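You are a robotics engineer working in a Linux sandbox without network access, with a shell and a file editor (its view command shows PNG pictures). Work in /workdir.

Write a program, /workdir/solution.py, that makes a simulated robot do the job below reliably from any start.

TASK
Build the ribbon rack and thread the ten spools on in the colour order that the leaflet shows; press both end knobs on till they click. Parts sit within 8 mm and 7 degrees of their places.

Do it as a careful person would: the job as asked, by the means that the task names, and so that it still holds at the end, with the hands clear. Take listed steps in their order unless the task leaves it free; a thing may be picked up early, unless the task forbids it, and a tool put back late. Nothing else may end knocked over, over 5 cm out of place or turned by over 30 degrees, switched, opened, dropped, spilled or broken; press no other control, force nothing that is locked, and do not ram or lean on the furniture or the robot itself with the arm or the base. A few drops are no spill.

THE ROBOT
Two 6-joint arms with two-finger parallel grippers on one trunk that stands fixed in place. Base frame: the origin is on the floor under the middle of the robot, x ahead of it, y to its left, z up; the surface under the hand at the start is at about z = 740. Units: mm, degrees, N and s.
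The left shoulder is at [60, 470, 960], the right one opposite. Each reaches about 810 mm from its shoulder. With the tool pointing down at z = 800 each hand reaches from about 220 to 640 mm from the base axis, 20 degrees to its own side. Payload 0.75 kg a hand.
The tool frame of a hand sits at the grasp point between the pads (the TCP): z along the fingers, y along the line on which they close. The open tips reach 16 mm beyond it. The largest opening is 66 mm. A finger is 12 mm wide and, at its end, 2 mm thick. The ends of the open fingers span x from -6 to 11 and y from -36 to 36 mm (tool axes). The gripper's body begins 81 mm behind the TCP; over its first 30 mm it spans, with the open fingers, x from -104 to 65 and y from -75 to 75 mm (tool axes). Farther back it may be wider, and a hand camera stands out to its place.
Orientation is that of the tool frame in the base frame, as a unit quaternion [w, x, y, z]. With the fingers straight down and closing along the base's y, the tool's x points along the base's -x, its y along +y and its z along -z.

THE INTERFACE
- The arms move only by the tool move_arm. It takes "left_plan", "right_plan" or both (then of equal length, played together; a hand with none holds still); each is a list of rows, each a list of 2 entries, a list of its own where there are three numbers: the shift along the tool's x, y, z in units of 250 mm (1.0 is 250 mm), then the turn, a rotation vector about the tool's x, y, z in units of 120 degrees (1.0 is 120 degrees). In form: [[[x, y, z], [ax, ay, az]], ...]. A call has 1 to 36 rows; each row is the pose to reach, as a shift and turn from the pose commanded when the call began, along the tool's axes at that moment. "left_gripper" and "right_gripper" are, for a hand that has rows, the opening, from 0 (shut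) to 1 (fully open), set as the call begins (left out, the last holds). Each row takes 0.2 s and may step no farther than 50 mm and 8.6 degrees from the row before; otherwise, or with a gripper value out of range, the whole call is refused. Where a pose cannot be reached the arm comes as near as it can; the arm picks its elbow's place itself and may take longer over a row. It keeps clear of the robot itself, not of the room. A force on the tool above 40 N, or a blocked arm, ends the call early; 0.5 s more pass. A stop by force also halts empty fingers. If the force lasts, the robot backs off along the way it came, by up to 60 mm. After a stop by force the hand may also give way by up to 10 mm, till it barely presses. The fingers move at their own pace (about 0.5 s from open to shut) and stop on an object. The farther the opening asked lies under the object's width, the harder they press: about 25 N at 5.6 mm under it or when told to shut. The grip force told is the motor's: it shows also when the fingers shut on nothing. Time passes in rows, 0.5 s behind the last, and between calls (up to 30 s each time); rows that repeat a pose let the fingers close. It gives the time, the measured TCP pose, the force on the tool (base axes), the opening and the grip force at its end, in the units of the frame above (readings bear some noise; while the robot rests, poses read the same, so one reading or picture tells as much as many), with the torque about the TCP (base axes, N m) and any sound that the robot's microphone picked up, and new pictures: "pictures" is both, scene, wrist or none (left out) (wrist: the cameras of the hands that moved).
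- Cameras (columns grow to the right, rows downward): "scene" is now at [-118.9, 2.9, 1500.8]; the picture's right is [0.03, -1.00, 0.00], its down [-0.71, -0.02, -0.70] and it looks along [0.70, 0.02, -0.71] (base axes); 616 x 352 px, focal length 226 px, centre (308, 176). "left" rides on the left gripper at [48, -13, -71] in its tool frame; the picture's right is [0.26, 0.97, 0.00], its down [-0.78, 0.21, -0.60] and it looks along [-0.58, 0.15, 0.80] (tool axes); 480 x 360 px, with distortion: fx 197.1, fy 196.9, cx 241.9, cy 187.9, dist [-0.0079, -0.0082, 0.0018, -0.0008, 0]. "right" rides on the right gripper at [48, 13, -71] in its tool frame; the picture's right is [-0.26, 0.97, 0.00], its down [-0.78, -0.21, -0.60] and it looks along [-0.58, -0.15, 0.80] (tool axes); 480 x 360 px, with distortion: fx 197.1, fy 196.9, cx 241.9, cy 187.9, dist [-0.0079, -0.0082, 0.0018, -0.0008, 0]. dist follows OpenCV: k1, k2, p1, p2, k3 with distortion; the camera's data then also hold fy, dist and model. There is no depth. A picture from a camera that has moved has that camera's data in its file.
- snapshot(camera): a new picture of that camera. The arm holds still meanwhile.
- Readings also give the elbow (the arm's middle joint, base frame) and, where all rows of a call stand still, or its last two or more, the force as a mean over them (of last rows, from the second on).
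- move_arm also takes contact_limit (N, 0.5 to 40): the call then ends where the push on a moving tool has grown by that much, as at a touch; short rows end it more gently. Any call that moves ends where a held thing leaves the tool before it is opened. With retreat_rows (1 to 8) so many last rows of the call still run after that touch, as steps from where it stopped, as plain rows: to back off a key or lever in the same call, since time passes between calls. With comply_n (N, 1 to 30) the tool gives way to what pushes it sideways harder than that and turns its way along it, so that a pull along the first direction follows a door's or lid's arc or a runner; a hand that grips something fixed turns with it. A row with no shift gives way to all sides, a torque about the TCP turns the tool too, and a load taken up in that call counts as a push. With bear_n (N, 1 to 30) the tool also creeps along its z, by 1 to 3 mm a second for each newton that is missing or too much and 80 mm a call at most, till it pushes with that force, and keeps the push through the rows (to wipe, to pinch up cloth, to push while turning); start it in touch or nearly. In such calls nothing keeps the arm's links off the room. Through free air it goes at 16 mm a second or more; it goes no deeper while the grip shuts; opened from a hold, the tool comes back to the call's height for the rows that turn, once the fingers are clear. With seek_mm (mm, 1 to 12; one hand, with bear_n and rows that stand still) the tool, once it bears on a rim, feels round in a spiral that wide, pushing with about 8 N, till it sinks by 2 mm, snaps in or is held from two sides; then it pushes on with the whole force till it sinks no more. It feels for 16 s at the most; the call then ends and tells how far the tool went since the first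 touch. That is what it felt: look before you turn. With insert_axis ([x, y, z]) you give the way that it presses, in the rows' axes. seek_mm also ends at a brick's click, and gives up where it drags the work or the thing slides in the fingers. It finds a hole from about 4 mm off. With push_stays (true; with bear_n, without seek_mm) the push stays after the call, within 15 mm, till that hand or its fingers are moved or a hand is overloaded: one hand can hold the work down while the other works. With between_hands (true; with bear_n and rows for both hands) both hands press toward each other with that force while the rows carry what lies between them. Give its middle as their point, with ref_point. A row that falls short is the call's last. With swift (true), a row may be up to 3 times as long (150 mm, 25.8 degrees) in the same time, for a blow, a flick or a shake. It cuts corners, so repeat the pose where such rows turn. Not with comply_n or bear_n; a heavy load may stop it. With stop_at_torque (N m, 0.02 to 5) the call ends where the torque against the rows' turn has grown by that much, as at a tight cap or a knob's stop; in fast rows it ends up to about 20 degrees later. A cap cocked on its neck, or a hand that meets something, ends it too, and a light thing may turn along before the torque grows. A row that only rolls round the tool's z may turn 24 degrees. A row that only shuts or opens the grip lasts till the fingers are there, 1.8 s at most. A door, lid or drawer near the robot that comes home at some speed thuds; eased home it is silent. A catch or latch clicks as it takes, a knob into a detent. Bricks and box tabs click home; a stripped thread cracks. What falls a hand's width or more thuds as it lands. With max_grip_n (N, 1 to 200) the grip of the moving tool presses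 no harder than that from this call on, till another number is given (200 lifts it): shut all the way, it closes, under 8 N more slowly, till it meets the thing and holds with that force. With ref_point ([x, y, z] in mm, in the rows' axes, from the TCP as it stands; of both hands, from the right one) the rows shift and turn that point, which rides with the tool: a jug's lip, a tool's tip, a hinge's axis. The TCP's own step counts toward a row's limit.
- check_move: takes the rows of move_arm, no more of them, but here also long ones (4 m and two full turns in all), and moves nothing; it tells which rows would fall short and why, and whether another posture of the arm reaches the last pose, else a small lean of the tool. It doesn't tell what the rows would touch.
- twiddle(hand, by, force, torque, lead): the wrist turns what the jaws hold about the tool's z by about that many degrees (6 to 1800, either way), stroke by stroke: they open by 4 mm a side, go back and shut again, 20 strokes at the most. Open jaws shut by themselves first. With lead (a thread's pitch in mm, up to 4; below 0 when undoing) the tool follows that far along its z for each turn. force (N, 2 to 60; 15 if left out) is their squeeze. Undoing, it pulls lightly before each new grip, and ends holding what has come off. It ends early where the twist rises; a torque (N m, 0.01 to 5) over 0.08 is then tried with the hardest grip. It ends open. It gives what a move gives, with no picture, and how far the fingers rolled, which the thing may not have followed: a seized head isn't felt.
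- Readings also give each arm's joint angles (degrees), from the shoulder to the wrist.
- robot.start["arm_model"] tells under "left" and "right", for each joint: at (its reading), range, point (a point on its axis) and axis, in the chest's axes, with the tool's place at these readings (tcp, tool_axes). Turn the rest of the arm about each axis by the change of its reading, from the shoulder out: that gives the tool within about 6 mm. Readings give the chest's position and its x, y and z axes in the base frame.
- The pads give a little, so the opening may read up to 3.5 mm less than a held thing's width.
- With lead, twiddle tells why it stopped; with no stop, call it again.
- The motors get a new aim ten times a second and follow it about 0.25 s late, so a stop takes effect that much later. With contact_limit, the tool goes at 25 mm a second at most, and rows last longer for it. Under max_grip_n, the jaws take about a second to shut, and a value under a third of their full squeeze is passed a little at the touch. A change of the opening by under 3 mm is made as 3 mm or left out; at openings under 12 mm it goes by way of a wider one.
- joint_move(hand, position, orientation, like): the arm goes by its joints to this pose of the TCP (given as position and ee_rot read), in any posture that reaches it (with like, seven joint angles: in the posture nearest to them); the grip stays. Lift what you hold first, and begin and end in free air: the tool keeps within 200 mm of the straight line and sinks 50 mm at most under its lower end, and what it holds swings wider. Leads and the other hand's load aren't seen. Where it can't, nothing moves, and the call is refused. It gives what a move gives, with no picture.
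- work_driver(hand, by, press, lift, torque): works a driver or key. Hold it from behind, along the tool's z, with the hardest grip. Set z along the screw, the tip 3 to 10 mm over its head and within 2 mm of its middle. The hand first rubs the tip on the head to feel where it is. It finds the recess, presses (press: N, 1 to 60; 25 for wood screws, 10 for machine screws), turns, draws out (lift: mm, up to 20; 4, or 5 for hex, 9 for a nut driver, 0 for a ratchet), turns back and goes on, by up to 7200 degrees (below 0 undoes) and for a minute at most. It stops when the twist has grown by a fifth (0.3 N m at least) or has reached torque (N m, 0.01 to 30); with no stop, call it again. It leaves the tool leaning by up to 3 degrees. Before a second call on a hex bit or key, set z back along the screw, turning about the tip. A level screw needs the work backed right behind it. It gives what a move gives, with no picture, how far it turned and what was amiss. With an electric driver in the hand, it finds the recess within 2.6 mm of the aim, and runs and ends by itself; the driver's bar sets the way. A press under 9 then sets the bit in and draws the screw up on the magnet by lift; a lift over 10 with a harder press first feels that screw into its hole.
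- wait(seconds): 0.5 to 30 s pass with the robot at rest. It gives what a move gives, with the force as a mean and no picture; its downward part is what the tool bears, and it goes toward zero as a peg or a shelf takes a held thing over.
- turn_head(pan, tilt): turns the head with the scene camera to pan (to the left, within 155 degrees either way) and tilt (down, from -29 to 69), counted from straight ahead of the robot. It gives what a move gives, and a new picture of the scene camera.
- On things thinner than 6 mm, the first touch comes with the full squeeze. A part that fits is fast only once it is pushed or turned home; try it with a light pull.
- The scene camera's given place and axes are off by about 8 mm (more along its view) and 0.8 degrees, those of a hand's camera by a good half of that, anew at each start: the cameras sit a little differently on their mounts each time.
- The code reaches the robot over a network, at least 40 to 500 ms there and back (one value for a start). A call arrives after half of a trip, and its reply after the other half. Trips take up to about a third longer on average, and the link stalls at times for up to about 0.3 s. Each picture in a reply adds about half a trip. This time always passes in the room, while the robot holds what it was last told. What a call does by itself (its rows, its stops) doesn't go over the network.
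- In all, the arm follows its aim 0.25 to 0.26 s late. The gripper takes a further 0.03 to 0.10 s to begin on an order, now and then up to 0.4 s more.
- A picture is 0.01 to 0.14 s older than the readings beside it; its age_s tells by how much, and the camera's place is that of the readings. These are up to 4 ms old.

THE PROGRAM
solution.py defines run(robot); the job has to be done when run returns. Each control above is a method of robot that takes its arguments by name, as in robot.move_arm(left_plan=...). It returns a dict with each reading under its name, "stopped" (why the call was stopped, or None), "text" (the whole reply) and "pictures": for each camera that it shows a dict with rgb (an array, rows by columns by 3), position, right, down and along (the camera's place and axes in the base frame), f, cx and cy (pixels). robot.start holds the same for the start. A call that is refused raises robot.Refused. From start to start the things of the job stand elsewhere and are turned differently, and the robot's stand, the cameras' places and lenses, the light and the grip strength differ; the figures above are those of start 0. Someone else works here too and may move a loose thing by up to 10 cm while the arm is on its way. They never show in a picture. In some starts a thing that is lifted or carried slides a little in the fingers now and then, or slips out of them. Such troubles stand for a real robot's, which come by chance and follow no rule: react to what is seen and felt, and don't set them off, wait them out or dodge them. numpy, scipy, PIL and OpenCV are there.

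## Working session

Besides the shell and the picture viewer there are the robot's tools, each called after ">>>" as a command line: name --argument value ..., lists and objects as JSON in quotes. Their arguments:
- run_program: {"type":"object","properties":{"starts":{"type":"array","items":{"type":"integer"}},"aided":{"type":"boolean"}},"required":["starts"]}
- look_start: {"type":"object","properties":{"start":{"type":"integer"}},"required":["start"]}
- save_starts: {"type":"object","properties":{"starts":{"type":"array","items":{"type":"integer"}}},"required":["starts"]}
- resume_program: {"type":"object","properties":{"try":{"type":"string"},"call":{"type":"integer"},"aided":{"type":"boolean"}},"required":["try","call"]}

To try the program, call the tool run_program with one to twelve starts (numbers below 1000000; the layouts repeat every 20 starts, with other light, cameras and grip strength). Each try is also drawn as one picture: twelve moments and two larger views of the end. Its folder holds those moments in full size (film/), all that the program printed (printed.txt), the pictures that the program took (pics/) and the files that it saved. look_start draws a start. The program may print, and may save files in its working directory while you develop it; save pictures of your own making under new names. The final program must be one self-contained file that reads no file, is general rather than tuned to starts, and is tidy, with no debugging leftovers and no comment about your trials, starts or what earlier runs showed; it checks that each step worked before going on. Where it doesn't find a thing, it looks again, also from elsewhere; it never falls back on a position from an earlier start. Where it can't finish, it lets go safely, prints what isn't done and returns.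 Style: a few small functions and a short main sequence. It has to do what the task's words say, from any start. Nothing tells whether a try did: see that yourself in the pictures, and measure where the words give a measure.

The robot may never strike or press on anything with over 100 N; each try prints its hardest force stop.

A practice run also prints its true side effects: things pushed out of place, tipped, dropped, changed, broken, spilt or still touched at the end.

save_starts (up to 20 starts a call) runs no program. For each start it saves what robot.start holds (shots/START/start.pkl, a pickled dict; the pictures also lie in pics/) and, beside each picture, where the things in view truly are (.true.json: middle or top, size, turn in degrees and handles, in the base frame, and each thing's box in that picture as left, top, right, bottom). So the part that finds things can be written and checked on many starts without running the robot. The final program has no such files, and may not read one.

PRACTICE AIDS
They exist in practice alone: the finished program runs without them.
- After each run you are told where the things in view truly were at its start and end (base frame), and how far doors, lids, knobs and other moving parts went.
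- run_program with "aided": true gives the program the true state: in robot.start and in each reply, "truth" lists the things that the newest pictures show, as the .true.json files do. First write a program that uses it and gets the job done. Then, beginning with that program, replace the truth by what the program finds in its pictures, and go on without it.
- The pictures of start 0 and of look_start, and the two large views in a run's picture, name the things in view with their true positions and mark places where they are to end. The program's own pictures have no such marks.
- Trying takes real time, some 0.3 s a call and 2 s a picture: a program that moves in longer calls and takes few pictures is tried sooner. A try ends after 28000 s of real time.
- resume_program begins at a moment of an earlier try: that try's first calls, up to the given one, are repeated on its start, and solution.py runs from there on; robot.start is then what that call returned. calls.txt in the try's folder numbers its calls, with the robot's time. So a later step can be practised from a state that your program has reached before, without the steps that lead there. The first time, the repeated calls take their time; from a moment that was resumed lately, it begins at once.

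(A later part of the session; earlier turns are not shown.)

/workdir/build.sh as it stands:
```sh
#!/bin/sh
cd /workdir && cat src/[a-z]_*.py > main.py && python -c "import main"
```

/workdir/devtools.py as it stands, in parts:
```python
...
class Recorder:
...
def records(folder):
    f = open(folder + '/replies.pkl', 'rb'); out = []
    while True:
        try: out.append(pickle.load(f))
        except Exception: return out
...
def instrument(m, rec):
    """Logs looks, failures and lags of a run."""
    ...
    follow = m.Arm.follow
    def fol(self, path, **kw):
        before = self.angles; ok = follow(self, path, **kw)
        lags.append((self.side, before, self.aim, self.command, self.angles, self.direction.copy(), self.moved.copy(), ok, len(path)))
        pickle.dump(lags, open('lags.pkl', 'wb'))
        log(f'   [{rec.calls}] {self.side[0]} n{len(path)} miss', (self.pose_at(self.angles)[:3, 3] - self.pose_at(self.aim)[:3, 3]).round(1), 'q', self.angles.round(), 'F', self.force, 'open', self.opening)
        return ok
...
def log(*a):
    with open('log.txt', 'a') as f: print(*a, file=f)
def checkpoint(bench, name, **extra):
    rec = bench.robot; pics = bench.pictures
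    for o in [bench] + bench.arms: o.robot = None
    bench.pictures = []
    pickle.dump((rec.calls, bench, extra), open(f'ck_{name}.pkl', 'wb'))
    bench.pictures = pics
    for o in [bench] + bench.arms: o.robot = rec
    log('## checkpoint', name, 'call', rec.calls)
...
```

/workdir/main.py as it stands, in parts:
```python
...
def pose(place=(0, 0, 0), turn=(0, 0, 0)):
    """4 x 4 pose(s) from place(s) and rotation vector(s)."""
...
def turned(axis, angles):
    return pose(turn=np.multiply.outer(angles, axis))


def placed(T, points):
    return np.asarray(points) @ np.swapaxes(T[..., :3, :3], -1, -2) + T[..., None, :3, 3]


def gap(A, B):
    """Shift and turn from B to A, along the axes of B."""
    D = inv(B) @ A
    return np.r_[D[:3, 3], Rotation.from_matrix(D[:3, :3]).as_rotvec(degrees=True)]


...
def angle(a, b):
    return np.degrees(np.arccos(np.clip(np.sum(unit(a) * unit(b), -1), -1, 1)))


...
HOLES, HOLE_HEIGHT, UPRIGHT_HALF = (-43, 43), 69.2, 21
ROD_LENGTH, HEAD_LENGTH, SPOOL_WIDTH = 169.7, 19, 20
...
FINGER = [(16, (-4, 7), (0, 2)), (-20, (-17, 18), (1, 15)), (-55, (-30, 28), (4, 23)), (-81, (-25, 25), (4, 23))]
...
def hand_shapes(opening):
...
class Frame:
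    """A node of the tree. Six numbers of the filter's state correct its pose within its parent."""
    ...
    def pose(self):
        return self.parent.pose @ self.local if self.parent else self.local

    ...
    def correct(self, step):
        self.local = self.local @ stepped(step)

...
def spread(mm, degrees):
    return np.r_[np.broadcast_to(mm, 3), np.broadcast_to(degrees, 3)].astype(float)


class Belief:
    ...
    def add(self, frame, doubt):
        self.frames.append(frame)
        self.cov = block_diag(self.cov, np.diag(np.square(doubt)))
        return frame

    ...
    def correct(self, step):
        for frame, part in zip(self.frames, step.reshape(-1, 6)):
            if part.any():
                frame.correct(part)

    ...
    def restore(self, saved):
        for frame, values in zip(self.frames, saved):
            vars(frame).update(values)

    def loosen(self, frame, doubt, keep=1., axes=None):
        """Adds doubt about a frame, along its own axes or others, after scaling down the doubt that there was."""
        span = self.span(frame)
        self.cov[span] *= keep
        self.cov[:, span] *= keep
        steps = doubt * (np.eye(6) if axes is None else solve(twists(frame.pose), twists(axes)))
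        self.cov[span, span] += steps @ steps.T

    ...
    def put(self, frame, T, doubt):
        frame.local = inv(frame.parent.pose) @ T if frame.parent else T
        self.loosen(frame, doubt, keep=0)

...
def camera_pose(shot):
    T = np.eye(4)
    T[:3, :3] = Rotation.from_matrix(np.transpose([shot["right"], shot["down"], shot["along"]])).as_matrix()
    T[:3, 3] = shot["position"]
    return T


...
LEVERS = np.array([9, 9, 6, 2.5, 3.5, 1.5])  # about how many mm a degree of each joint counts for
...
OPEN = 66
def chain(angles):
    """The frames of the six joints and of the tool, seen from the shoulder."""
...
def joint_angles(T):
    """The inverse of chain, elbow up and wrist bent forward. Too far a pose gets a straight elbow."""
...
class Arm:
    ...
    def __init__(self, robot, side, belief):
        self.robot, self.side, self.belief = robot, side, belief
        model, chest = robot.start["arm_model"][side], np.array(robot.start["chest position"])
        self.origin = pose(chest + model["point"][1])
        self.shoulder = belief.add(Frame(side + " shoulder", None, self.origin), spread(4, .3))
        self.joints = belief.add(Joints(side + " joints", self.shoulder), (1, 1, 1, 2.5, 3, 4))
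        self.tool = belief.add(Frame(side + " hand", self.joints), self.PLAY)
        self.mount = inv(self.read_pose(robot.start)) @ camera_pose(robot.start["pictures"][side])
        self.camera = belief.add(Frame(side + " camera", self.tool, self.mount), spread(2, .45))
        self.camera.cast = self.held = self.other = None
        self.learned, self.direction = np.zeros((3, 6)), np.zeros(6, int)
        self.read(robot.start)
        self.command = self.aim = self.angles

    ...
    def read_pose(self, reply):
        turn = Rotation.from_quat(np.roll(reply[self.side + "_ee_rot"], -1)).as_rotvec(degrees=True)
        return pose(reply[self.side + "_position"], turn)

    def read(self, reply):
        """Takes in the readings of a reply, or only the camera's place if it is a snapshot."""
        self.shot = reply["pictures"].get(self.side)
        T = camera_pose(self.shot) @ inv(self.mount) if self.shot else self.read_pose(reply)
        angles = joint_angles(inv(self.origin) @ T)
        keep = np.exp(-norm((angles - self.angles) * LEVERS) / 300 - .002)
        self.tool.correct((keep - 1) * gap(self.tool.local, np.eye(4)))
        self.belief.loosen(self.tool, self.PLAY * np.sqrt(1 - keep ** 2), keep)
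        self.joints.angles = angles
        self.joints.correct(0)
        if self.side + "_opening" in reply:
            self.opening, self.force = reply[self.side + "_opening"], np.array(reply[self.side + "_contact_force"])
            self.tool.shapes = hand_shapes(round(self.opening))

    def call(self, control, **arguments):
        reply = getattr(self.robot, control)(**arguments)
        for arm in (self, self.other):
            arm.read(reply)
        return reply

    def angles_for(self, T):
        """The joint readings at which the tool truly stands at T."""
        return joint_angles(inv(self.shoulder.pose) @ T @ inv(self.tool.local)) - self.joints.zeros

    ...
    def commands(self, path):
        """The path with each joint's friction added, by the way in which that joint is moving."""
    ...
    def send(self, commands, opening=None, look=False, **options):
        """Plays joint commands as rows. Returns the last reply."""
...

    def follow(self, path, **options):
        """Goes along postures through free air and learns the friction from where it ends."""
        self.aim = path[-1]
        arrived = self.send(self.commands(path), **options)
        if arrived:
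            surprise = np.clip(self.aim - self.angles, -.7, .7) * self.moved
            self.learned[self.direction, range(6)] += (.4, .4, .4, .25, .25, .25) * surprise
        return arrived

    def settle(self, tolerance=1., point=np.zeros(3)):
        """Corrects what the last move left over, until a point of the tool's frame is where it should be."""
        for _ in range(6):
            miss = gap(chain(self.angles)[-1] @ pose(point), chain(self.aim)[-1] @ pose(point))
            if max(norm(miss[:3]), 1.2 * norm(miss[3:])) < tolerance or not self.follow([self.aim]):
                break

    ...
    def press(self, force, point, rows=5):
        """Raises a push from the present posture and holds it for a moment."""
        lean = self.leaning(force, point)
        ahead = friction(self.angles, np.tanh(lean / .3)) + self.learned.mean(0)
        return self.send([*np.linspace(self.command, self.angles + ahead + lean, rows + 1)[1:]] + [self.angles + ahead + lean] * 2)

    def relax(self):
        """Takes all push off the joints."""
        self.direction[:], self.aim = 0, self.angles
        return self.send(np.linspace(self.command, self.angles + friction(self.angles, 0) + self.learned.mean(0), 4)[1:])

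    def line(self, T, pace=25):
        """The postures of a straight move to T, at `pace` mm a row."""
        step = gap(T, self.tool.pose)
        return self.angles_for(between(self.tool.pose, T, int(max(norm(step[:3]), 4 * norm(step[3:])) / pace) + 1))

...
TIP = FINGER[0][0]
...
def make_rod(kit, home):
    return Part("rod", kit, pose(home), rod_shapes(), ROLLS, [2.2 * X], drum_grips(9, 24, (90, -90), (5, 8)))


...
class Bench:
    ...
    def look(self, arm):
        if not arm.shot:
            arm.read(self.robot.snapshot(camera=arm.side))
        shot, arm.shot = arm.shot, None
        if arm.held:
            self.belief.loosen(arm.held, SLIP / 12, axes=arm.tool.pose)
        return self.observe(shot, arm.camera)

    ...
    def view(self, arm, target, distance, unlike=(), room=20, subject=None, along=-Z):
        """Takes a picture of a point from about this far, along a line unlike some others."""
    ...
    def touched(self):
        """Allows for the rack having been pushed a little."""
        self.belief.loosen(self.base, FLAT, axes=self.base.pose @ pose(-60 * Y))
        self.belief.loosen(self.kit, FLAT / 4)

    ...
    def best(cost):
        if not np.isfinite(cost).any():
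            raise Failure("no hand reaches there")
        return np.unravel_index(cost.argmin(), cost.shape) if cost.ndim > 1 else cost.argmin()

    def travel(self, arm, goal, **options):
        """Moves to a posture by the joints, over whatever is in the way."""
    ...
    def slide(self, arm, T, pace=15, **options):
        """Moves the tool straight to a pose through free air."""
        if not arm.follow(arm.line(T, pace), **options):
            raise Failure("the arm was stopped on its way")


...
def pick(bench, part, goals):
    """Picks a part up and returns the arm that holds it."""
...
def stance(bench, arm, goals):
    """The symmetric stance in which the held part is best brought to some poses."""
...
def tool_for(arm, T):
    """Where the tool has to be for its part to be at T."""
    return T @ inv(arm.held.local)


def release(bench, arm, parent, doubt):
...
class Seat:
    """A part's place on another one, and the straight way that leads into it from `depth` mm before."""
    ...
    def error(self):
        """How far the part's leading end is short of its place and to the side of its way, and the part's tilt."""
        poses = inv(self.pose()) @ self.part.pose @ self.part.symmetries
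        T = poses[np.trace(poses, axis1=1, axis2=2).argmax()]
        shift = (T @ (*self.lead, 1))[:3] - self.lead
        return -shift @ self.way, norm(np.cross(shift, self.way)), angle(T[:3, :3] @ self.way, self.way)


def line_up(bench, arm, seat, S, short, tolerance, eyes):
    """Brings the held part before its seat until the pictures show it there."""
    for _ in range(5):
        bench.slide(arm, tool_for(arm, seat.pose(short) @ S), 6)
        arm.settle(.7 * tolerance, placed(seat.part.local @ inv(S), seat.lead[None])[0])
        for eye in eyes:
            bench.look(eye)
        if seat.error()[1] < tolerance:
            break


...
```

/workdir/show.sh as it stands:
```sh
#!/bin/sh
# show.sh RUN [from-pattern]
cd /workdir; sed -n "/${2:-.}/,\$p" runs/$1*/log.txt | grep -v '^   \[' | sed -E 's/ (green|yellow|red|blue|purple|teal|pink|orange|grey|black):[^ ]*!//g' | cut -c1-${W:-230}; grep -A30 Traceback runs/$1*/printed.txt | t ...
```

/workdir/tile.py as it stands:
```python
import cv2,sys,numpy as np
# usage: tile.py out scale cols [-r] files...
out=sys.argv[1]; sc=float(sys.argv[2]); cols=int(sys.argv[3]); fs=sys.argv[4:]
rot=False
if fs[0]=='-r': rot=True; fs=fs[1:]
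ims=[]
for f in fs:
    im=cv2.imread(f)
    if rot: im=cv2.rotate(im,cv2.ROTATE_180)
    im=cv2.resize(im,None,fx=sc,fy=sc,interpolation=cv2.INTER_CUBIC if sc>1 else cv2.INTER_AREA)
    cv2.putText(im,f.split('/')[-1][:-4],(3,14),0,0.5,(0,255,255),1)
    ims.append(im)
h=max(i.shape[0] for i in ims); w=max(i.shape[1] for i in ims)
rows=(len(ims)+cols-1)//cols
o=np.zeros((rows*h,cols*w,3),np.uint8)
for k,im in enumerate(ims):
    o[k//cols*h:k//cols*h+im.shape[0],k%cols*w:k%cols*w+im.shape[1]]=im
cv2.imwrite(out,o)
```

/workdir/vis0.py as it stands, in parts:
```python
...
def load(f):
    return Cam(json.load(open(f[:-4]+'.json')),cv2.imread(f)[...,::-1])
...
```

```bash
cd /workdir && sed -n '/^viewed/,$p' runs/017_start0/log.txt | grep '^   \[' | cut -c1-120 | head -24; python tile.py view/a.png 0.8 2 runs/017_start0/ov/0{44,85}.jpg
```

```text
   [45] r n17 miss [-2.3  0.8 -0.8] q [ 83.  52.  46. -50.  51. 112.] F [ -1.  -11.8   0. ] open 66.1
   [46] l n3 miss [2.5 0.9 1.6] q [  1.  34.  90. -39.  63. 115.] F [2.3 0.2 1.2] open 22.8
   [47] l n1 miss [ 0.4 -0.4 -0.4] q [  1.  34.  91. -39.  63. 115.] F [ 8.4 -0.2 -4.2] open 22.8
   [48] l n1 miss [-0.4 -0.6 -0.1] q [  1.  34.  91. -40.  63. 115.] F [ 6.4 -0.6 -4.2] open 22.8
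   [49] l n1 miss [-0.5 -0.6 -0. ] q [  1.  34.  91. -39.  63. 115.] F [ 9.2 -0.8 -5.2] open 22.8
   [50] l n1 miss [-0.5 -0.5  0.2] q [  1.  34.  91. -39.  63. 115.] F [ 7.7  0.  -4.1] open 22.8
   [51] l n1 miss [-0.9 -1.   0. ] q [  1.  34.  92. -40.  62. 116.] F [11.1 -0.5 -4.4] open 22.8
   [52] l n1 miss [-0.8 -0.3 -0.1] q [  1.  34.  92. -40.  62. 116.] F [-6.1 -0.6  0.3] open 22.8
   [55] l n1 miss [-0.5  0.2 -0.8] q [  1.  34.  91. -40.  62. 116.] F [-9.8  0.  -0.1] open 22.8
   [56] l n1 miss [-0.   0.7 -0.9] q [  2.  34.  91. -40.  62. 116.] F [-9.2 -1.6  0.5] open 22.8
   [57] l n1 miss [ 0.2  0.9 -0.9] q [  2.  34.  91. -40.  63. 116.] F [-9.  -1.2  1.2] open 22.8
   [58] l n1 miss [0.1 1.3 0.8] q [  1.  34.  91. -39.  63. 115.] F [-0.3  0.5 -7. ] open 22.8
   [59] l n1 miss [0.7 0.4 0.9] q [  1.  34.  91. -39.  63. 115.] F [-8.4  0.3  1.7] open 22.8
   [62] l n1 miss [ 0.1 -1.3 -0.9] q [  1.  34.  91. -40.  63. 116.] F [-0.7 -1.   2.2] open 22.8
   [63] l n1 miss [-1.2 -0.9  0.1] q [  2.  34.  91. -40.  63. 116.] F [ 9.1 -0.8 -4.8] open 22.8
   [64] l n1 miss [-0.6  0.4  0.2] q [  2.  34.  91. -41.  63. 116.] F [-9.1 -0.5  2. ] open 22.8
   [65] l n1 miss [0.4 0.8 0.3] q [  2.  34.  91. -40.  63. 116.] F [-10.2   0.4   1.3] open 22.8
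   [66] l n1 miss [0.5 0.6 0.3] q [  2.  34.  91. -40.  63. 116.] F [-9.7 -0.5  1.1] open 22.8
   [67] l n1 miss [-0.7  0.5 -0.5] q [  2.  34.  91. -40.  63. 116.] F [10.5  0.6 -4.2] open 22.8
   [68] l n1 miss [0.7 0.5 0.8] q [  2.  34.  91. -40.  63. 116.] F [ 0.2 -0.3 -5.5] open 22.8
   [71] l n1 miss [-0.1  0.6 -0.3] q [  2.  34.  91. -40.  63. 116.] F [10.2  1.6 -4.9] open 22.8
   [72] l n1 miss [-0.6 -0.2  0.1] q [  2.  34.  91. -40.  63. 116.] F [-8.   0.8  0.9] open 22.8
   [75] l n1 miss [ 0.6  1.  -0.1] q [  2.  34.  91. -41.  63. 117.] F [-9.3 -1.1  1.3] open 22.8
   [76] l n1 miss [ 0.   0.1 -1.2] q [  2.  34.  91. -41.  63. 117.] F [10.8  0.8 -4. ] open 22.8
```

View /workdir/view/a.png

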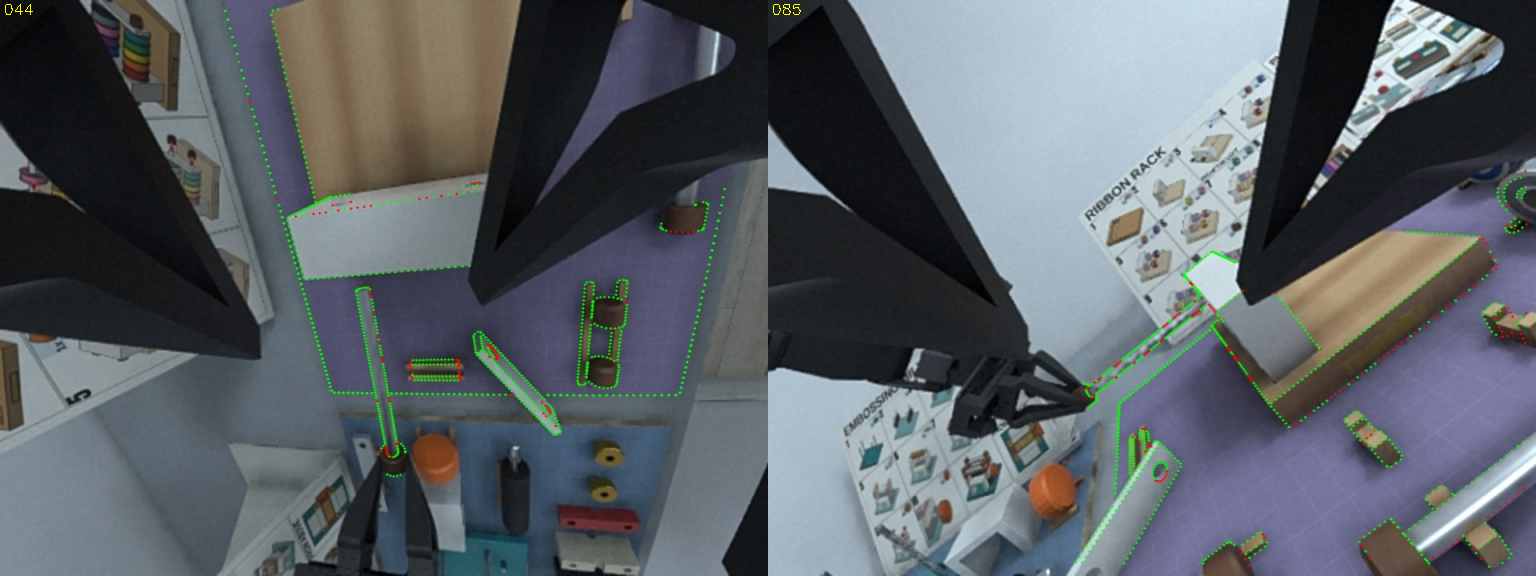

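```bash
cd /workdir && sed -i 's/drum_grips(9, 24, (90, -90), (5, 8)))/drum_grips(-66, 11, (90, -90), (7, 11)))/' src/e_parts.py && cat >> src/h_fitting.py <<'E'


def pokes():
    """Tool poses in which the shut fingertips touch the origin from the side of +y."""
    turns = np.array(list(itertools.product(range(0, 360, 20), (0, 15, 30, 45, 60), range(0, 360, 30))))
    poses = turned(Y, turns[:, 0]) @ turned(X, 90 + turns[:, 1]) @ turned(Z, turns[:, 2])
    tips = np.array(list(itertools.product(FINGER[0][1], (-2, 2), [TIP])))
    weights = np.exp(-placed(poses, tips)[..., 1])
    return poses @ pose(-weights @ tips / weights.sum(1, keepdims=True)), (turns[:, 1] / 60) ** 2


def poke_for(bench, arm, faces, ignore):
    """The best way for a hand to push on a face that passes through some poses."""
    poses, cost = pokes()
    for face in faces:
        good = np.isfinite(cost)
        cost[good] += bench.cost(arm, face @ poses[good], 0, ignore)
    cost += (angle((faces[0] @ poses)[:, :3, 2], -Z) / 70) ** 4
    return poses[bench.best(cost)], cost.min()
E
./build.sh
cat > solution.py <<'E'
import sys; sys.path.insert(0, '/workdir')
from devtools import *
import main as m
from main import *
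def run(robot):
    rec = Recorder(robot); instrument(m, rec)
    bench = restore('014_start0/ck_done0.pkl', rec)
    bench.belief.put(bench.upright, bench.upright.pose @ turned(Z, 180), spread(.3, .2))
    for rod in bench.rods:
        new = make_rod(bench.kit, (0,0,0)); rod.grips, rod.widths, rod.costs = new.grips, new.widths, new.costs
    seats = [None]+[Seat(rod, bench.upright, (x, UPRIGHT_HALF, HOLE_HEIGHT), -Y, ROD_LENGTH, -ROD_LENGTH * Y) for rod, x in zip(bench.rods, HOLES[::-1])]
    for seat in seats[1:]:
        part = seat.part
        def state(tag): log(tag, np.round(seat.error(), 2), 'base', gap(bench.base.local, np.eye(4))[[0,1,5]], 'lag', arm.command - arm.angles, 'F', arm.force, 'grip', gap(part.local, G))
        goals = [seat.pose(seat.depth + 20), seat.pose(92)]
        arm = m.pick(bench, part, goals); G = part.local
        S = stance(bench, arm, goals)
        bench.travel(arm, arm.angles_for(tool_for(arm, goals[0] @ S)), look=True)
        bench.look(arm); state('before')
        lines = []
        for along in ((-.2, .3, -1), (1, .3, -1.3)):
            lines.append(bench.view(arm.other, placed(part.pose, [-120 * Y])[0], 200, (), room=30, subject=part, along=along)[1]); state('viewed')
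        line_up(bench, arm, seat, S, seat.depth + 6, 1.3, [arm.other, arm]); state('lined')
        checkpoint(bench, 'lined%d' % seats.index(seat), S=S)
        for short in [seat.depth - 12, 130, 92]:
            ok = arm.follow(arm.line(tool_for(arm, seat.pose(short) @ S), 3 if short == seat.depth - 12 else 5), look=True, contact_limit=8); state('moved %d %s' % (short, ok))
            bench.touched()
            bench.look(arm); bench.look(arm.other); state('seen')
            if seat.error()[0] > short + 7 or not ok: return
        arm.relax(); state('relaxed')
        bench.belief.put(part, part.pose @ inv(S), spread(1, 1))
        release(bench, arm, seat.parent, spread(1, 1)); state('released')
        bench.look(arm.other); state('seen')
        head = pose(HEAD_LENGTH * Y)
        P, c = poke_for(bench, arm, [seat.pose(92 + 15) @ head, seat.pose() @ head], [part]); log(c, gap(P, np.eye(4)))
        short = seat.error()[0]
        bench.travel(arm, arm.angles_for(seat.pose(short + 15) @ head @ P), opening=0, look=True); bench.look(arm)
        bench.slide(arm, seat.pose(short + 5) @ head @ P, 5); arm.settle(1.5); state('behind')
        for short in (45, 0):
            ok = arm.follow(arm.line(seat.pose(short) @ head @ P, 5), look=True, contact_limit=8)
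            bench.belief.put(part, seat.pose(max(0, (inv(seat.pose() @ head) @ arm.tool.pose @ inv(P))[1, 3])), spread((.5, 2, .5), 1)); state('pushed %s' % ok)
            bench.touched(); bench.look(arm); bench.look(arm.other); state('seen')
        arm.press(5 * seat.pose()[:3, :3] @ seat.way, (seat.pose() @ head)[:3, 3]); state('pressed')
        arm.relax(); state('relaxed')
        bench.slide(arm, pose(25 * Y + 25 * Z) @ arm.tool.pose, 10, opening=OPEN, look=True)
        bench.touched(); bench.belief.loosen(part, spread((.5, 2, .5), 1)); bench.look(arm); bench.look(arm.other); state('seen')
        log(gap(part.local, seat.local))
        checkpoint(bench, 'done%d' % seats.index(seat))
E
```

```text
(no output)
```

>>> resume_program --try "014_start0" --call 36

```text
start 0: the program ran to its end; ended at 174 s after 38 calls; force stops 0; side effects: ribbon rod0 is still touched; picture: runs/018_start0/film.png
truly, at the start (base frame, mm): white upright middle [480.0, 251.0, 797.0], turned -90.0 degrees; headed rod middle [342.0, 104.0, 767.0], turned 0.0 degrees; blue ribbon spool middle [471.0, -105.0, 772.0], turned 0.0 degrees; purple ribbon spool middle [388.0, -161.0, 772.0], turned 0.0 degrees; pink ribbon spool middle [554.0, -105.0, 772.0], turned 0.0 degrees; grey ribbon spool middle [388.0, -49.0, 772.0], turned 0.0 degrees; black ribbon spool middle [305.0, -105.0, 772.0], turned 0.0 degrees; headed rod middle [286.0, 104.0, 767.0], turned 0.0 degrees; red ribbon spool middle [554.0, -161.0, 772.0], turned 0.0 degrees; orange ribbon spool middle [305.0, -49.0, 772.0], turned 0.0 degrees; yellow ribbon spool middle [471.0, -161.0, 772.0], turned 0.0 degrees; green ribbon spool middle [305.0, -161.0, 772.0], turned 0.0 degrees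; teal ribbon spool middle [388.0, -105.0, 772.0], turned 0.0 degrees; white tie bar middle [400.0, 340.0, 765.0], turned 35.0 degrees; brown end knob middle [325.0, 330.0, 761.0], turned 0.0 degrees; brown end knob middle [325.0, 267.0, 761.0], turned 0.0 degrees
truly, at the end (base frame, mm): white upright middle [475.0, 157.0, 804.0], turned 90.0 degrees; headed rod middle [517.0, 277.0, 823.0], turned -180.0 degrees; blue ribbon spool middle [471.0, -106.0, 772.0], turned 0.0 degrees; purple ribbon spool middle [388.0, -162.0, 772.0], turned 0.0 degrees; pink ribbon spool middle [554.0, -106.0, 772.0], turned 0.0 degrees; grey ribbon spool middle [388.0, -50.0, 772.0], turned 0.0 degrees; black ribbon spool middle [305.0, -106.0, 772.0], turned 0.0 degrees; headed rod middle [286.0, 104.0, 767.0], turned 0.0 degrees; red ribbon spool middle [554.0, -162.0, 772.0], turned 0.0 degrees; orange ribbon spool middle [305.0, -50.0, 772.0], turned 0.0 degrees; yellow ribbon spool middle [471.0, -162.0, 772.0], turned 0.0 degrees; green ribbon spool middle [305.0, -162.0, 772.0], turned 0.0 degrees; teal ribbon spool middle [388.0, -106.0, 772.0], turned 0.0 degrees; white tie bar middle [400.0, 340.0, 765.0], turned 35.0 degrees; brown end knob middle [325.0, 330.0, 761.0], turned 0.0 degrees; brown end knob middle [325.0, 267.0, 761.0], turned 0.0 degrees
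```

```bash
cd /workdir && ./show.sh 018
```

```text
== pick rod
[37] left camera 0.3s kit:389/0.83/0.84 rod:113/0.84/0.76
[38] left camera 0.8s kit:225/0.80/0.84 rod:106/0.76/0.79
[44] left camera 0.7s kit:133/0.79/0.82 rod:44/0.75/0.85
[45] left camera 0.3s kit:197/0.73/0.79 rod:45/0.76/0.87
before [189.5    4.31   0.31] base [-0.17  0.22  0.05] lag [ 0.22 -0.37 -0.68 -0.01 -0.19 -0.07] F [-6.   1.6  1.1] grip [-0.19 -0.02  0.31 -0.01 -0.01  0.18]
[46] right camera 0.2s kit:450/0.91/0.82 rod:71/0.82/0.72
viewed [189.58   2.98   0.13] base [-0.16  0.2   0.04] lag [ 0.22 -0.46 -0.69 -0.05 -0.14  0.06] F [-4.4  0.2  0.6] grip [-0.21 -0.2   0.39  0.2  -0.03  0.27]
[47] right camera 0.1s kit:130/0.92/0.86 rod:116/0.78/0.67
viewed [190.09   2.37   0.23] base [-0.12  0.17  0.01] lag [ 0.2  -0.5  -0.7  -0.05 -0.1   0.04] F [-3.6  0.8  1.3] grip [-0.06  0.05  0.01  0.35 -0.05  0.35]
[53] right camera 0.3s kit:162/0.88/0.84 rod:106/0.62/0.69
[54] left camera 0.3s kit:177/0.76/0.80 rod:46/0.78/0.83
[62] right camera 0.2s kit:132/0.87/0.85 rod:95/0.80/0.68
[63] left camera 0.6s kit:178/0.78/0.82 rod:43/0.95/0.85
[65] right camera 0.2s kit:162/0.91/0.84 rod:105/0.66/0.62
[66] left camera 0.6s kit:161/0.76/0.83 rod:43/0.91/0.86
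[71] right camera 0.2s kit:165/0.88/0.83 rod:104/0.66/0.75
[72] left camera 0.2s kit:182/0.80/0.81 rod:43/0.91/0.84
lined [176.61   0.73   0.2 ] base [-0.1   0.1  -0.01] lag [ 0.24 -2.09 -0.24 -0.05 -0.2   0.07] F [ 8.5 -4.2 -4.5] grip [-0.65 -1.26  0.43 -0.6   0.08  0.25]
## checkpoint lined1 call 72
  [73] move_arm {'contact_limit': 8, 'pictures': 'wrist'} stopped in row 3 (left hand): the force on the tool changed by as much as was asked; the commanded pose now lies on the row's line, as far along as the tool got :: stopped 
moved 157 False [172.57   2.13   0.3 ] base [-0.1   0.1  -0.01] lag [0. 0. 0. 0. 0. 0.] F [-1.2 -1.5 -0.6] grip [-0.65 -1.26  0.43 -0.6   0.08  0.25]
[73] left camera 0.2s kit:148/0.75/0.82 rod:43/0.91/0.86
[74] right camera 0.2s kit:165/0.91/0.84 rod:103/0.69/0.63
seen [172.45   2.16   0.34] base [-0.08  0.06 -0.  ] lag [0. 0. 0. 0. 0. 0.] F [-1.2 -1.5 -0.6] grip [-0.61 -1.43  0.27 -0.66  0.08  0.24]
```

```bash
cd /workdir && cat > t15.py <<'E'
from devtools import *
import sys
L=pickle.load(open(glob.glob('runs/'+sys.argv[1]+'*/lags.pkl')[0],'rb'))
np.set_printoptions(precision=2,floatmode='fixed',sign=' ')
for side,before,aim,cmd,q,d,mv,ok,n in L:
    if side=='left': print('n%2d'%n,' '.join('|%5.2f %5.2f %5.2f'%(np.clip(aim[j]-before[j],-9,9),q[j]-aim[j],cmd[j]-q[j]) for j in range(5)))
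E
python t15.py 018
```

```text
n24 |-9.00 -0.14 -0.26 |-9.00 -0.19 -1.68 | 9.00 -0.26 -0.07 | 9.00  0.10  0.10 |-9.00  0.33 -0.37
n 4 | 1.46  0.14  0.16 | 6.62 -0.43 -0.22 | 0.27  0.07 -0.23 | 2.20 -0.41  0.59 |-6.82  0.05 -0.17
n 3 | 0.43 -0.21  0.45 | 3.08 -0.10 -0.38 |-0.57 -0.31 -0.78 | 1.29 -0.24  0.53 |-2.16  0.08 -0.22
n 1 | 0.21 -0.04  0.36 | 0.10 -0.00 -0.44 | 0.31 -0.22 -0.04 | 0.24  0.06  0.28 |-0.08 -0.18  0.05
n 1 | 0.04  0.02  0.31 | 0.00  0.08 -0.52 | 0.22 -0.17  0.00 |-0.06  0.29  0.05 | 0.18  0.24 -0.07
n 1 | 0.11  0.10  0.24 | 0.50 -0.04 -0.40 | 0.04  0.05 -0.08 |-0.14 -0.14  0.33 |-0.69  0.03 -0.19
n 5 |-0.02  0.25 -0.10 |-5.61  0.09 -1.92 |-0.86 -0.08 -0.89 |-2.43 -0.05 -0.15 | 6.11  0.20 -0.09
n21 | 9.00  0.10  0.22 | 8.49 -0.06 -0.37 |-9.00 -0.37 -0.68 |-9.00 -0.18 -0.01 | 9.00  0.25 -0.19
n 3 |-1.54 -0.10 -0.26 | 0.89  0.01 -0.41 |-1.33  0.16 -1.07 |-0.25  0.20 -0.35 | 0.67 -0.19  0.18
n 1 | 0.10 -0.12  0.40 |-0.01  0.10 -0.50 |-0.16 -0.06 -0.92 |-0.20  0.20 -0.40 | 0.19 -0.07  0.11
n 1 | 0.12  0.10  0.23 |-0.10  0.06 -2.19 | 0.06 -0.21 -0.76 |-0.20 -0.34  0.10 | 0.07  0.40 -0.36
n 1 |-0.10  0.06 -0.38 |-0.06  0.03 -2.19 | 0.21 -0.22  0.10 | 0.34  0.22  0.11 |-0.40  0.18 -0.35
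n 1 |-0.06 -0.00 -0.34 |-0.03 -0.04 -2.12 | 0.22  0.08 -0.11 |-0.22  0.10 -0.26 |-0.18  0.00 -0.21
n 1 |-0.01 -0.10 -0.22 | 0.09  0.03 -0.44 |-0.19  0.06 -1.01 |-0.01 -0.22 -0.04 |-0.06 -0.15 -0.06
n 1 | 0.10 -0.04  0.32 |-0.03  0.05 -0.46 |-0.06  0.15 -1.10 | 0.22  0.24  0.04 | 0.15 -0.45  0.52
n 1 | 0.04  0.05  0.24 |-0.05 -0.15 -2.02 |-0.15 -0.04 -0.93 |-0.24 -0.22  0.03 | 0.45  0.13  0.04
n 1 |-0.05  0.06 -0.40 | 0.15 -0.09 -0.32 | 0.04  0.03 -1.01 | 0.22  0.23 -0.01 |-0.13 -0.20 -0.00
n 1 |-0.06 -0.07 -0.29 | 0.09  0.26 -0.64 |-0.03 -0.22 -0.75 |-0.23  0.17 -0.30 | 0.20  0.36 -0.22
n 1 | 0.07 -0.10  0.40 |-0.26 -0.13 -1.97 | 0.22  0.26 -0.32 |-0.17  0.06 -0.19 |-0.36 -0.19  0.03
n 1 | 0.10  0.03  0.31 | 0.13  0.04 -0.53 |-0.26 -0.14 -0.82 |-0.06 -0.21  0.08 | 0.19  0.30 -0.25
n 1 |-0.46 -0.01 -0.33 | 0.32  0.11 -0.62 |-0.12 -0.08 -0.82 | 1.43  0.02  0.14 |-0.07  0.11 -0.21
n 1 | 0.28 -0.05  0.38 |-0.25  0.11 -2.17 | 0.35 -0.02 -0.14 |-0.51 -0.10 -0.08 |-0.30  0.08 -0.19
n 1 | 0.05 -0.01  0.36 |-0.11  0.07 -2.17 | 0.02  0.01 -0.18 | 0.10 -0.09 -0.08 |-0.08  0.09 -0.20
n 1 | 0.01  0.00  0.35 |-0.07  0.05 -2.18 |-0.01  0.02 -0.18 | 0.09 -0.09 -0.08 |-0.09  0.11 -0.22
n 1 |-0.00  0.02  0.33 |-0.05 -0.05 -2.08 |-0.02  0.12 -0.29 | 0.09 -0.15 -0.02 |-0.11 -0.00 -0.11
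n 7 |-2.06  1.59  0.00 | 1.32 -1.12  0.00 |-2.44  2.25  0.00 | 0.19 -0.21  0.00 | 1.05 -0.99  0.00
```

```bash
cd /workdir && cat > t16.py <<'E'
from devtools import *
import main as m
from main import *
np.set_printoptions(precision=2,floatmode='fixed',sign=' ')
b=restore('014_start0/ck_done0.pkl'); arm=b.arms[0]; C=chain(arm.command)[-1]
D=[]
for name,kw,r in records('runs/018_start0')[1:]:
    if 'left_plan' in kw:
        s,t=kw['left_plan'][-1]; C=C@pose(np.array(s)*250,np.array(t)*120)
        q=joint_angles(inv(arm.origin)@arm.read_pose(r)); c=joint_angles(C)
        j=np.array(r['left_joint angles'])[[0,1,3,4,5,6]]*[-1,1,1,-1,1,-1]
        shot=r['pictures'].get('left'); qc=joint_angles(inv(arm.origin)@camera_pose(shot)@inv(arm.mount)) if shot else q
        print('q-j',q-j,'c-j',c-j, 'cam-q' if shot else '', qc-q if shot else '')
E
python t16.py; python - <<'E'
import sys; sys.path.insert(0,'/workdir')
from devtools import *
r=records('/workdir/runs/018_start0')[5][2]; print({k:v for k,v in r.items() if k.startswith('left')}); print({k:v for k,v in records('/workdir/runs/018_start0')[1][2]['pictures']['left'].items() if k!='rgb'})
E
```

```text
q-j [ 0.04 -0.10  0.06 -0.14 -0.06 -0.11] c-j [-0.20 -1.82  0.01 -0.04 -0.34 -0.34] cam-q [ 0.01 -0.03  0.02 -0.00  0.09  0.16]
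q-j [-0.01 -0.05  0.01  0.05  0.01  0.01] c-j [ 0.21 -0.37 -0.11  0.53 -0.21 -0.80] cam-q [ 0.07 -0.10  0.11 -0.11 -0.05  0.16]
q-j [-0.03 -0.07  0.14 -0.01 -0.22  0.03] c-j [ 0.42 -0.45 -0.64  0.52 -0.44 -0.60]  
q-j [-0.06 -0.07 -0.07 -0.01  0.01 -0.05] c-j [ 0.30 -0.51 -0.11  0.28  0.06 -0.50]  
q-j [-0.00  0.01 -0.12 -0.18  0.14  0.17] c-j [ 0.30 -0.51 -0.12 -0.12  0.07 -0.20]  
q-j [ 0.01 -0.02 -0.04 -0.06  0.08 -0.06] c-j [ 0.25 -0.42 -0.12  0.28 -0.11 -0.30]  
q-j [ 0.02 -0.01 -0.14 -0.22  0.09  0.15] c-j [ 0.15 -0.42 -0.22  0.28 -0.01 -0.30]  
q-j [-0.03  0.01 -0.01  0.02 -0.01 -0.04] c-j [-0.05 -1.95 -0.86 -0.24 -0.09  0.46] cam-q [ 0.07 -0.05  0.04 -0.10  0.01  0.17]
q-j [-0.02  0.01 -0.05 -0.05  0.02 -0.07] c-j [ 0.25 -0.36 -0.76 -0.03 -0.09  0.02] cam-q [ 0.05 -0.01 -0.03  0.02  0.08  0.15]
q-j [ 0.01  0.03 -0.03 -0.03 -0.01  0.05] c-j [-0.25 -0.38 -1.10 -0.38  0.18 -0.11]  
q-j [-0.01 -0.08  0.05 -0.04 -0.09 -0.05] c-j [ 0.39 -0.58 -0.86 -0.43  0.02  0.65]  
q-j [ 0.01 -0.02 -0.00 -0.08  0.08  0.05] c-j [ 0.24 -2.21 -0.76  0.02 -0.28  0.27]  
q-j [-0.03  0.05 -0.11 -0.02  0.16 -0.00] c-j [-0.41 -2.14 -0.01  0.09 -0.18  0.17]  
q-j [ 0.01 -0.02 -0.11 -0.03  0.08 -0.01] c-j [-0.33 -2.14 -0.22 -0.30 -0.13  0.17]  
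q-j [-0.01  0.01 -0.15  0.04  0.23 -0.17] c-j [-0.23 -0.43 -1.16  0.00  0.17 -0.13]  
q-j [-0.05  0.03 -0.07 -0.01  0.03 -0.05] c-j [ 0.27 -0.43 -1.16  0.03  0.55 -0.13]  
q-j [ 0.04 -0.07  0.04 -0.06  0.02  0.00] c-j [ 0.27 -2.09 -0.89 -0.03  0.06 -0.30]  
q-j [ 0.05 -0.12  0.12 -0.12 -0.12 -0.03] c-j [-0.36 -0.44 -0.89 -0.13 -0.13 -0.00]  
q-j [ 0.01  0.04 -0.14  0.03  0.15 -0.04] c-j [-0.28 -0.60 -0.89 -0.27 -0.07  0.45]  
q-j [-0.01 -0.06  0.05  0.02 -0.10 -0.04] c-j [ 0.39 -2.03 -0.27 -0.17 -0.07  0.25]  
q-j [ 0.02  0.02 -0.15 -0.05  0.19  0.04] c-j [ 0.33 -0.51 -0.97  0.03 -0.07 -0.05]  
q-j [ 0.02 -0.02 -0.08  0.03  0.15 -0.10] c-j [-0.32 -0.63 -0.90  0.17 -0.07 -0.36]  
q-j [ 0.03  0.01 -0.05 -0.07  0.09 -0.09] c-j [ 0.41 -2.16 -0.20 -0.14 -0.10  0.18]  
q-j [-0.03 -0.04 -0.02 -0.07  0.10 -0.05] c-j [ 0.33 -2.21 -0.20 -0.14 -0.10  0.18]  
q-j [-0.02  0.04 -0.11 -0.07  0.12 -0.04] c-j [ 0.33 -2.14 -0.30 -0.14 -0.10  0.18]  
q-j [-0.00 -0.05 -0.01 -0.12  0.01  0.01] c-j [ 0.33 -2.14 -0.30 -0.14 -0.10  0.18]  
q-j [ 0.02  0.08 -0.08  0.02  0.13 -0.11] c-j [-1.82  0.62 -3.17  0.35  1.12 -2.26] cam-q [ 0.09 -0.04  0.04 -0.04  0.03  0.18]
{'left_position': [343.3, 121.9, 777.5], 'left_ee_rot': [0.071, 0.715, 0.688, 0.1], 'left_contact_force': [1.0, -0.5, 2.2], 'left_wrist_torque': [-0.08, 0.03, -0.07], 'left_opening': 30.8, 'left_finger_force': 0.1, 'left_joint angles': [56.5, 32.5, 0.0, 101.9, -19.7, 41.2, -21.3], 'left_elbow': [177.0, 294.1, 1180.8], "left joints allow a turn about the tool's z of": [150.0, -190.0]}
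{'position': array([297.3, 165.7, 911.7]), 'right': array([0.95, 0.21, 0.23]), 'down': array([ 0.03, -0.8 ,  0.6 ]), 'along': array([ 0.31, -0.56, -0.77]), 'f': 197.1, 'cx': 241.9, 'cy': 187.9, 'fy': 196.9, 'dist': array([-0.01, -0.01,  0.  , -0.  ,  0.  ]), 'model': 'radial', 'age_s': 0.07}
```

```bash
cd /workdir && python - <<'E'
p='src/d_arm.py'; s=open(p).read()
old=s[s.index("    def read(self, reply):"):s.index("    def call(self")]
new='''    def read(self, reply):
        angles = joint_angles(inv(self.origin) @ self.read_pose(reply))
        keep = np.exp(-norm((angles - self.angles) * LEVERS) / 300 - .005)
        self.tool.correct((keep - 1) * gap(self.tool.local, np.eye(4)))
        self.belief.loosen(self.tool, self.PLAY * np.sqrt(1 - keep ** 2), keep)
        self.joints.angles = angles
        self.joints.correct(0)
        self.opening, self.force = reply[self.side + "_opening"], np.array(reply[self.side + "_contact_force"])
        self.tool.shapes, self.shot = hand_shapes(round(self.opening)), reply["pictures"].get(self.side)

'''
s=s.replace(old,new)
s=s.replace('''        self.mount = inv(self.read_pose(robot.start)) @ camera_pose(robot.start["pictures"][side])
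        self.camera = belief.add(Frame(side + " camera", self.tool, self.mount), spread(2, .45))''','''        mount = inv(self.read_pose(robot.start)) @ camera_pose(robot.start["pictures"][side])
        self.camera = belief.add(Frame(side + " camera", self.tool, mount), spread(2, .45))''')
s=s.replace('''    def follow(self, path, **options):
        """Goes along postures through free air and learns the friction from where it ends."""
        self.aim = path[-1]
        arrived = self.send(self.commands(path), **options)
        if arrived:''','''    def follow(self, path, free=True, **options):
        """Goes along postures. In free air, it learns the friction from where it ends."""
        self.aim = path[-1]
        arrived = self.send(self.commands(path), **options)
        if arrived and free:''')
s=s.replace("for _ in range(6):\n            miss","for _ in range(3):\n            miss")
open(p,'w').write(s)
p='src/f_bench.py'; s=open(p).read()
s=s.replace("            arm.read(self.robot.snapshot(camera=arm.side))\n","            arm.send([arm.command], look=True)\n")
open(p,'w').write(s)
p='src/h_fitting.py'; s=open(p).read()
old=s[s.index("def line_up("):s.index("def pokes(")]
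new='''def advance(bench, arm, seat, S, end, pace, eyes):
    """Moves the held part along its way until it is `end` mm short of its seat, and looks."""
    start = seat.error()[0]
    shorts = np.linspace(start, end, int(abs(start - end) / pace) + 2)[1:]
    free = min(start, end) > seat.depth
    arm.follow(arm.angles_for(np.array([tool_for(arm, seat.pose(short) @ S) for short in shorts])), free, look=True)
    if not free:
        bench.touched()
    for eye in eyes:
        bench.look(eye)


'''
s=s.replace(old,new)
open(p,'w').write(s)
E
./build.sh
cat > solution.py <<'E'
import sys; sys.path.insert(0, '/workdir')
from devtools import *
import main as m
from main import *
def run(robot):
    rec = Recorder(robot); instrument(m, rec)
    bench = restore('014_start0/ck_done0.pkl', rec)
    bench.belief.put(bench.upright, bench.upright.pose @ turned(Z, 180), spread(.3, .2))
    for rod in bench.rods:
        new = make_rod(bench.kit, (0,0,0)); rod.grips, rod.widths, rod.costs = new.grips, new.widths, new.costs
    seats = [None]+[Seat(rod, bench.upright, (x, UPRIGHT_HALF, HOLE_HEIGHT), -Y, ROD_LENGTH, -ROD_LENGTH * Y) for rod, x in zip(bench.rods, HOLES[::-1])]
    for seat in seats[1:]:
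        part = seat.part
        def state(tag): log(tag, np.round(seat.error(), 2), 'base', gap(bench.base.local, np.eye(4))[[0,1,5]], 'lag', arm.command - arm.angles, 'F', arm.force)
        goals = [seat.pose(seat.depth + 20), seat.pose(92)]
        arm = m.pick(bench, part, goals); G = part.local
        S = stance(bench, arm, goals)
        bench.travel(arm, arm.angles_for(tool_for(arm, goals[0] @ S)), look=True)
        bench.look(arm); state('before')
        for along in ((-.2, .3, -1), (1, .3, -1.3)):
            bench.view(arm.other, placed(part.pose, [-120 * Y])[0], 200, (), room=30, subject=part, along=along); state('viewed')
        eyes = [arm, arm.other]
        for short, pace in [(seat.depth + 12, 3), (seat.depth + 5, 3), (seat.depth - 12, 2), (130, 4), (92, 5)]:
            advance(bench, arm, seat, S, short, pace, eyes); state('moved %d' % short)
            if seat.error()[0] > short + 7: return
        arm.relax(); state('relaxed')
        bench.belief.put(part, part.pose @ inv(S), spread(1, 1))
        release(bench, arm, seat.parent, spread(1, 1)); state('released')
        bench.look(arm.other); state('seen')
        head = pose(HEAD_LENGTH * Y)
        P, c = poke_for(bench, arm, [seat.pose(92 + 15) @ head, seat.pose() @ head], [part]); log(c, gap(P, np.eye(4)))
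        short = seat.error()[0]
        bench.travel(arm, arm.angles_for(seat.pose(short + 15) @ head @ P), opening=0, look=True); bench.look(arm)
        bench.slide(arm, seat.pose(short + 5) @ head @ P, 5); state('behind')
        for short in (45, 0):
            ok = arm.follow(arm.line(seat.pose(short) @ head @ P, 5), False, look=True)
            bench.belief.put(part, seat.pose(max(0, (inv(seat.pose() @ head) @ arm.tool.pose @ inv(P))[1, 3])), spread((.5, 2, .5), 1)); state('pushed %s' % ok)
            bench.touched(); bench.look(arm); bench.look(arm.other); state('seen')
        arm.press(5 * seat.pose()[:3, :3] @ seat.way, (seat.pose() @ head)[:3, 3]); state('pressed')
        arm.relax(); state('relaxed')
        bench.slide(arm, pose(25 * Y + 25 * Z) @ arm.tool.pose, 10, opening=OPEN, look=True)
        bench.touched(); bench.belief.loosen(part, spread((.5, 2, .5), 1)); bench.look(arm); bench.look(arm.other); state('seen')
        log(gap(part.local, seat.local))
        checkpoint(bench, 'done%d' % seats.index(seat))
E
```

```text
(no output)
```

>>> resume_program --try "014_start0" --call 36

```text
start 0: the program crashed; ended at 148 s after 11 calls; force stops 0; side effects: ribbon rod0 is still touched; picture: runs/019_start0/film.png
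truly, at the start (base frame, mm): white upright middle [480.0, 251.0, 797.0], turned -90.0 degrees; headed rod middle [342.0, 104.0, 767.0], turned 0.0 degrees; blue ribbon spool middle [471.0, -105.0, 772.0], turned 0.0 degrees; purple ribbon spool middle [388.0, -161.0, 772.0], turned 0.0 degrees; pink ribbon spool middle [554.0, -105.0, 772.0], turned 0.0 degrees; grey ribbon spool middle [388.0, -49.0, 772.0], turned 0.0 degrees; black ribbon spool middle [305.0, -105.0, 772.0], turned 0.0 degrees; headed rod middle [286.0, 104.0, 767.0], turned 0.0 degrees; red ribbon spool middle [554.0, -161.0, 772.0], turned 0.0 degrees; orange ribbon spool middle [305.0, -49.0, 772.0], turned 0.0 degrees; yellow ribbon spool middle [471.0, -161.0, 772.0], turned 0.0 degrees; green ribbon spool middle [305.0, -161.0, 772.0], turned 0.0 degrees; teal ribbon spool middle [388.0, -105.0, 772.0], turned 0.0 degrees; white tie bar middle [400.0, 340.0, 765.0], turned 35.0 degrees; brown end knob middle [325.0, 330.0, 761.0], turned 0.0 degrees; brown end knob middle [325.0, 267.0, 761.0], turned 0.0 degrees
truly, at the end (base frame, mm): white upright middle [475.0, 157.0, 804.0], turned 90.0 degrees; headed rod middle [519.0, 294.0, 826.0], turned -175.0 degrees; purple ribbon spool middle [388.0, -161.0, 773.0], turned 0.0 degrees; pink ribbon spool middle [554.0, -106.0, 773.0], turned 0.0 degrees; grey ribbon spool middle [388.0, -49.0, 773.0], turned 0.0 degrees; black ribbon spool middle [305.0, -105.0, 773.0], turned 0.0 degrees; headed rod middle [286.0, 104.0, 767.0], turned 0.0 degrees; red ribbon spool middle [554.0, -162.0, 773.0], turned 0.0 degrees; orange ribbon spool middle [305.0, -49.0, 773.0], turned 0.0 degrees; green ribbon spool middle [305.0, -161.0, 773.0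], turned 0.0 degrees; teal ribbon spool middle [388.0, -105.0, 773.0], turned 0.0 degrees; white tie bar middle [400.0, 340.0, 765.0], turned 35.0 degrees; brown end knob middle [325.0, 330.0, 761.0], turned 0.0 degrees; brown end knob middle [325.0, 267.0, 761.0], turned 0.0 degrees; orange hand wheel middle [490.0, 441.0, 774.0], turned 0.0 degrees; weighted rack base middle [475.0, 98.0, 763.0], turned -90.0 degrees
Traceback (most recent call last):
  File "solution.py", line 24, in run
    advance(bench, arm, seat, S, short, pace, eyes); state('moved %d' % short)
    ~~~~~~~^^^^^^^^^^^^^^^^^^^^^^^^^^^^^^^^^^^^^^^^
  File "/workdir/main.py", line 1298, in advance
    arm.follow(arm.angles_for(np.array([tool_for(arm, seat.pose(short) @ S) for short in shorts])), free, look=True)
    ~~~~~~~~~~^^^^^^^^^^^^^^^^^^^^^^^^^^^^^^^^^^^^^^^^^^^^^^^^^^^^^^^^^^^^^^^^^^^^^^^^^^^^^^^^^^^^^^^^^^^^^^^^^^^^^^
TypeError: instrument.<locals>.fol() takes 2 positional arguments but 3 were given
```

```bash
cd /workdir && ./show.sh 019 | grep -v camera
```

```text
== pick rod
before [190.35   1.69   0.51] base [-0.14  0.24  0.03] lag [ 0.18 -0.44 -0.98 -0.   -0.02  0.09] F [-11.1   3.6   0.9]
viewed [191.75   3.12   1.05] base [-0.13  0.22  0.02] lag [ 0.06 -0.58 -0.75  0.05 -0.02 -0.04] F [-5.4  0.6  0.3]
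viewed [191.74   3.74   1.24] base [-0.2   0.22  0.05] lag [ 0.02 -0.56 -0.82  0.11  0.12 -0.11] F [-4.6  1.2  1. ]
  File "solution.py", line 24, in run
    advance(bench, arm, seat, S, short, pace, eyes); state('moved %d' % short)
    ~~~~~~~^^^^^^^^^^^^^^^^^^^^^^^^^^^^^^^^^^^^^^^^
  File "/workdir/main.py", line 1298, in advance
    arm.follow(arm.angles_for(np.array([tool_for(arm, seat.pose(short) @ S) for short in shorts])), free, look=True)
    ~~~~~~~~~~^^^^^^^^^^^^^^^^^^^^^^^^^^^^^^^^^^^^^^^^^^^^^^^^^^^^^^^^^^^^^^^^^^^^^^^^^^^^^^^^^^^^^^^^^^^^^^^^^^^^^^
TypeError: instrument.<locals>.fol() takes 2 positional arguments but 3 were given
```

```bash
cd /workdir && sed -i 's/def fol(self, path, \*\*kw):/def fol(self, path, *a, **kw):/; s/ok = follow(self, path, \*\*kw)/ok = follow(self, path, *a, **kw)/' devtools.py
```

```text
(no output)
```

>>> resume_program --try "014_start0" --call 36

```text
start 0: the program ran to its end; ended at 161 s after 19 calls; force stops 0; side effects: ribbon rod0 is still touched; picture: runs/020_start0/film.png
truly, at the start (base frame, mm): white upright middle [480.0, 251.0, 797.0], turned -90.0 degrees; headed rod middle [342.0, 104.0, 767.0], turned 0.0 degrees; blue ribbon spool middle [471.0, -105.0, 772.0], turned 0.0 degrees; purple ribbon spool middle [388.0, -161.0, 772.0], turned 0.0 degrees; pink ribbon spool middle [554.0, -105.0, 772.0], turned 0.0 degrees; grey ribbon spool middle [388.0, -49.0, 772.0], turned 0.0 degrees; black ribbon spool middle [305.0, -105.0, 772.0], turned 0.0 degrees; headed rod middle [286.0, 104.0, 767.0], turned 0.0 degrees; red ribbon spool middle [554.0, -161.0, 772.0], turned 0.0 degrees; orange ribbon spool middle [305.0, -49.0, 772.0], turned 0.0 degrees; yellow ribbon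 spool middle [471.0, -161.0, 772.0], turned 0.0 degrees; green ribbon spool middle [305.0, -161.0, 772.0], turned 0.0 degrees; teal ribbon spool middle [388.0, -105.0, 772.0], turned 0.0 degrees; white tie bar middle [400.0, 340.0, 765.0], turned 35.0 degrees; brown end knob middle [325.0, 330.0, 761.0], turned 0.0 degrees; brown end knob middle [325.0, 267.0, 761.0], turned 0.0 degrees
truly, at the end (base frame, mm): white upright middle [475.0, 157.0, 805.0], turned 90.0 degrees; headed rod middle [520.0, 270.0, 824.0], turned -178.0 degrees; blue ribbon spool middle [471.0, -106.0, 773.0], turned 0.0 degrees; purple ribbon spool middle [388.0, -162.0, 773.0], turned 0.0 degrees; pink ribbon spool middle [554.0, -106.0, 773.0], turned 0.0 degrees; grey ribbon spool middle [388.0, -50.0, 773.0], turned 0.0 degrees; black ribbon spool middle [305.0, -106.0, 773.0], turned 0.0 degrees; headed rod middle [286.0, 104.0, 767.0], turned 0.0 degrees; red ribbon spool middle [554.0, -162.0, 773.0], turned 0.0 degrees; orange ribbon spool middle [305.0, -50.0, 773.0], turned 0.0 degrees; yellow ribbon spool middle [471.0, -162.0, 773.0], turned 0.0 degrees; green ribbon spool middle [305.0, -162.0, 773.0], turned 0.0 degrees; teal ribbon spool middle [388.0, -106.0, 773.0], turned 0.0 degrees; white tie bar middle [400.0, 340.0, 765.0], turned 35.0 degrees; brown end knob middle [325.0, 330.0, 761.0], turned 0.0 degrees; brown end knob middle [325.0, 267.0, 761.0], turned 0.0 degrees
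```

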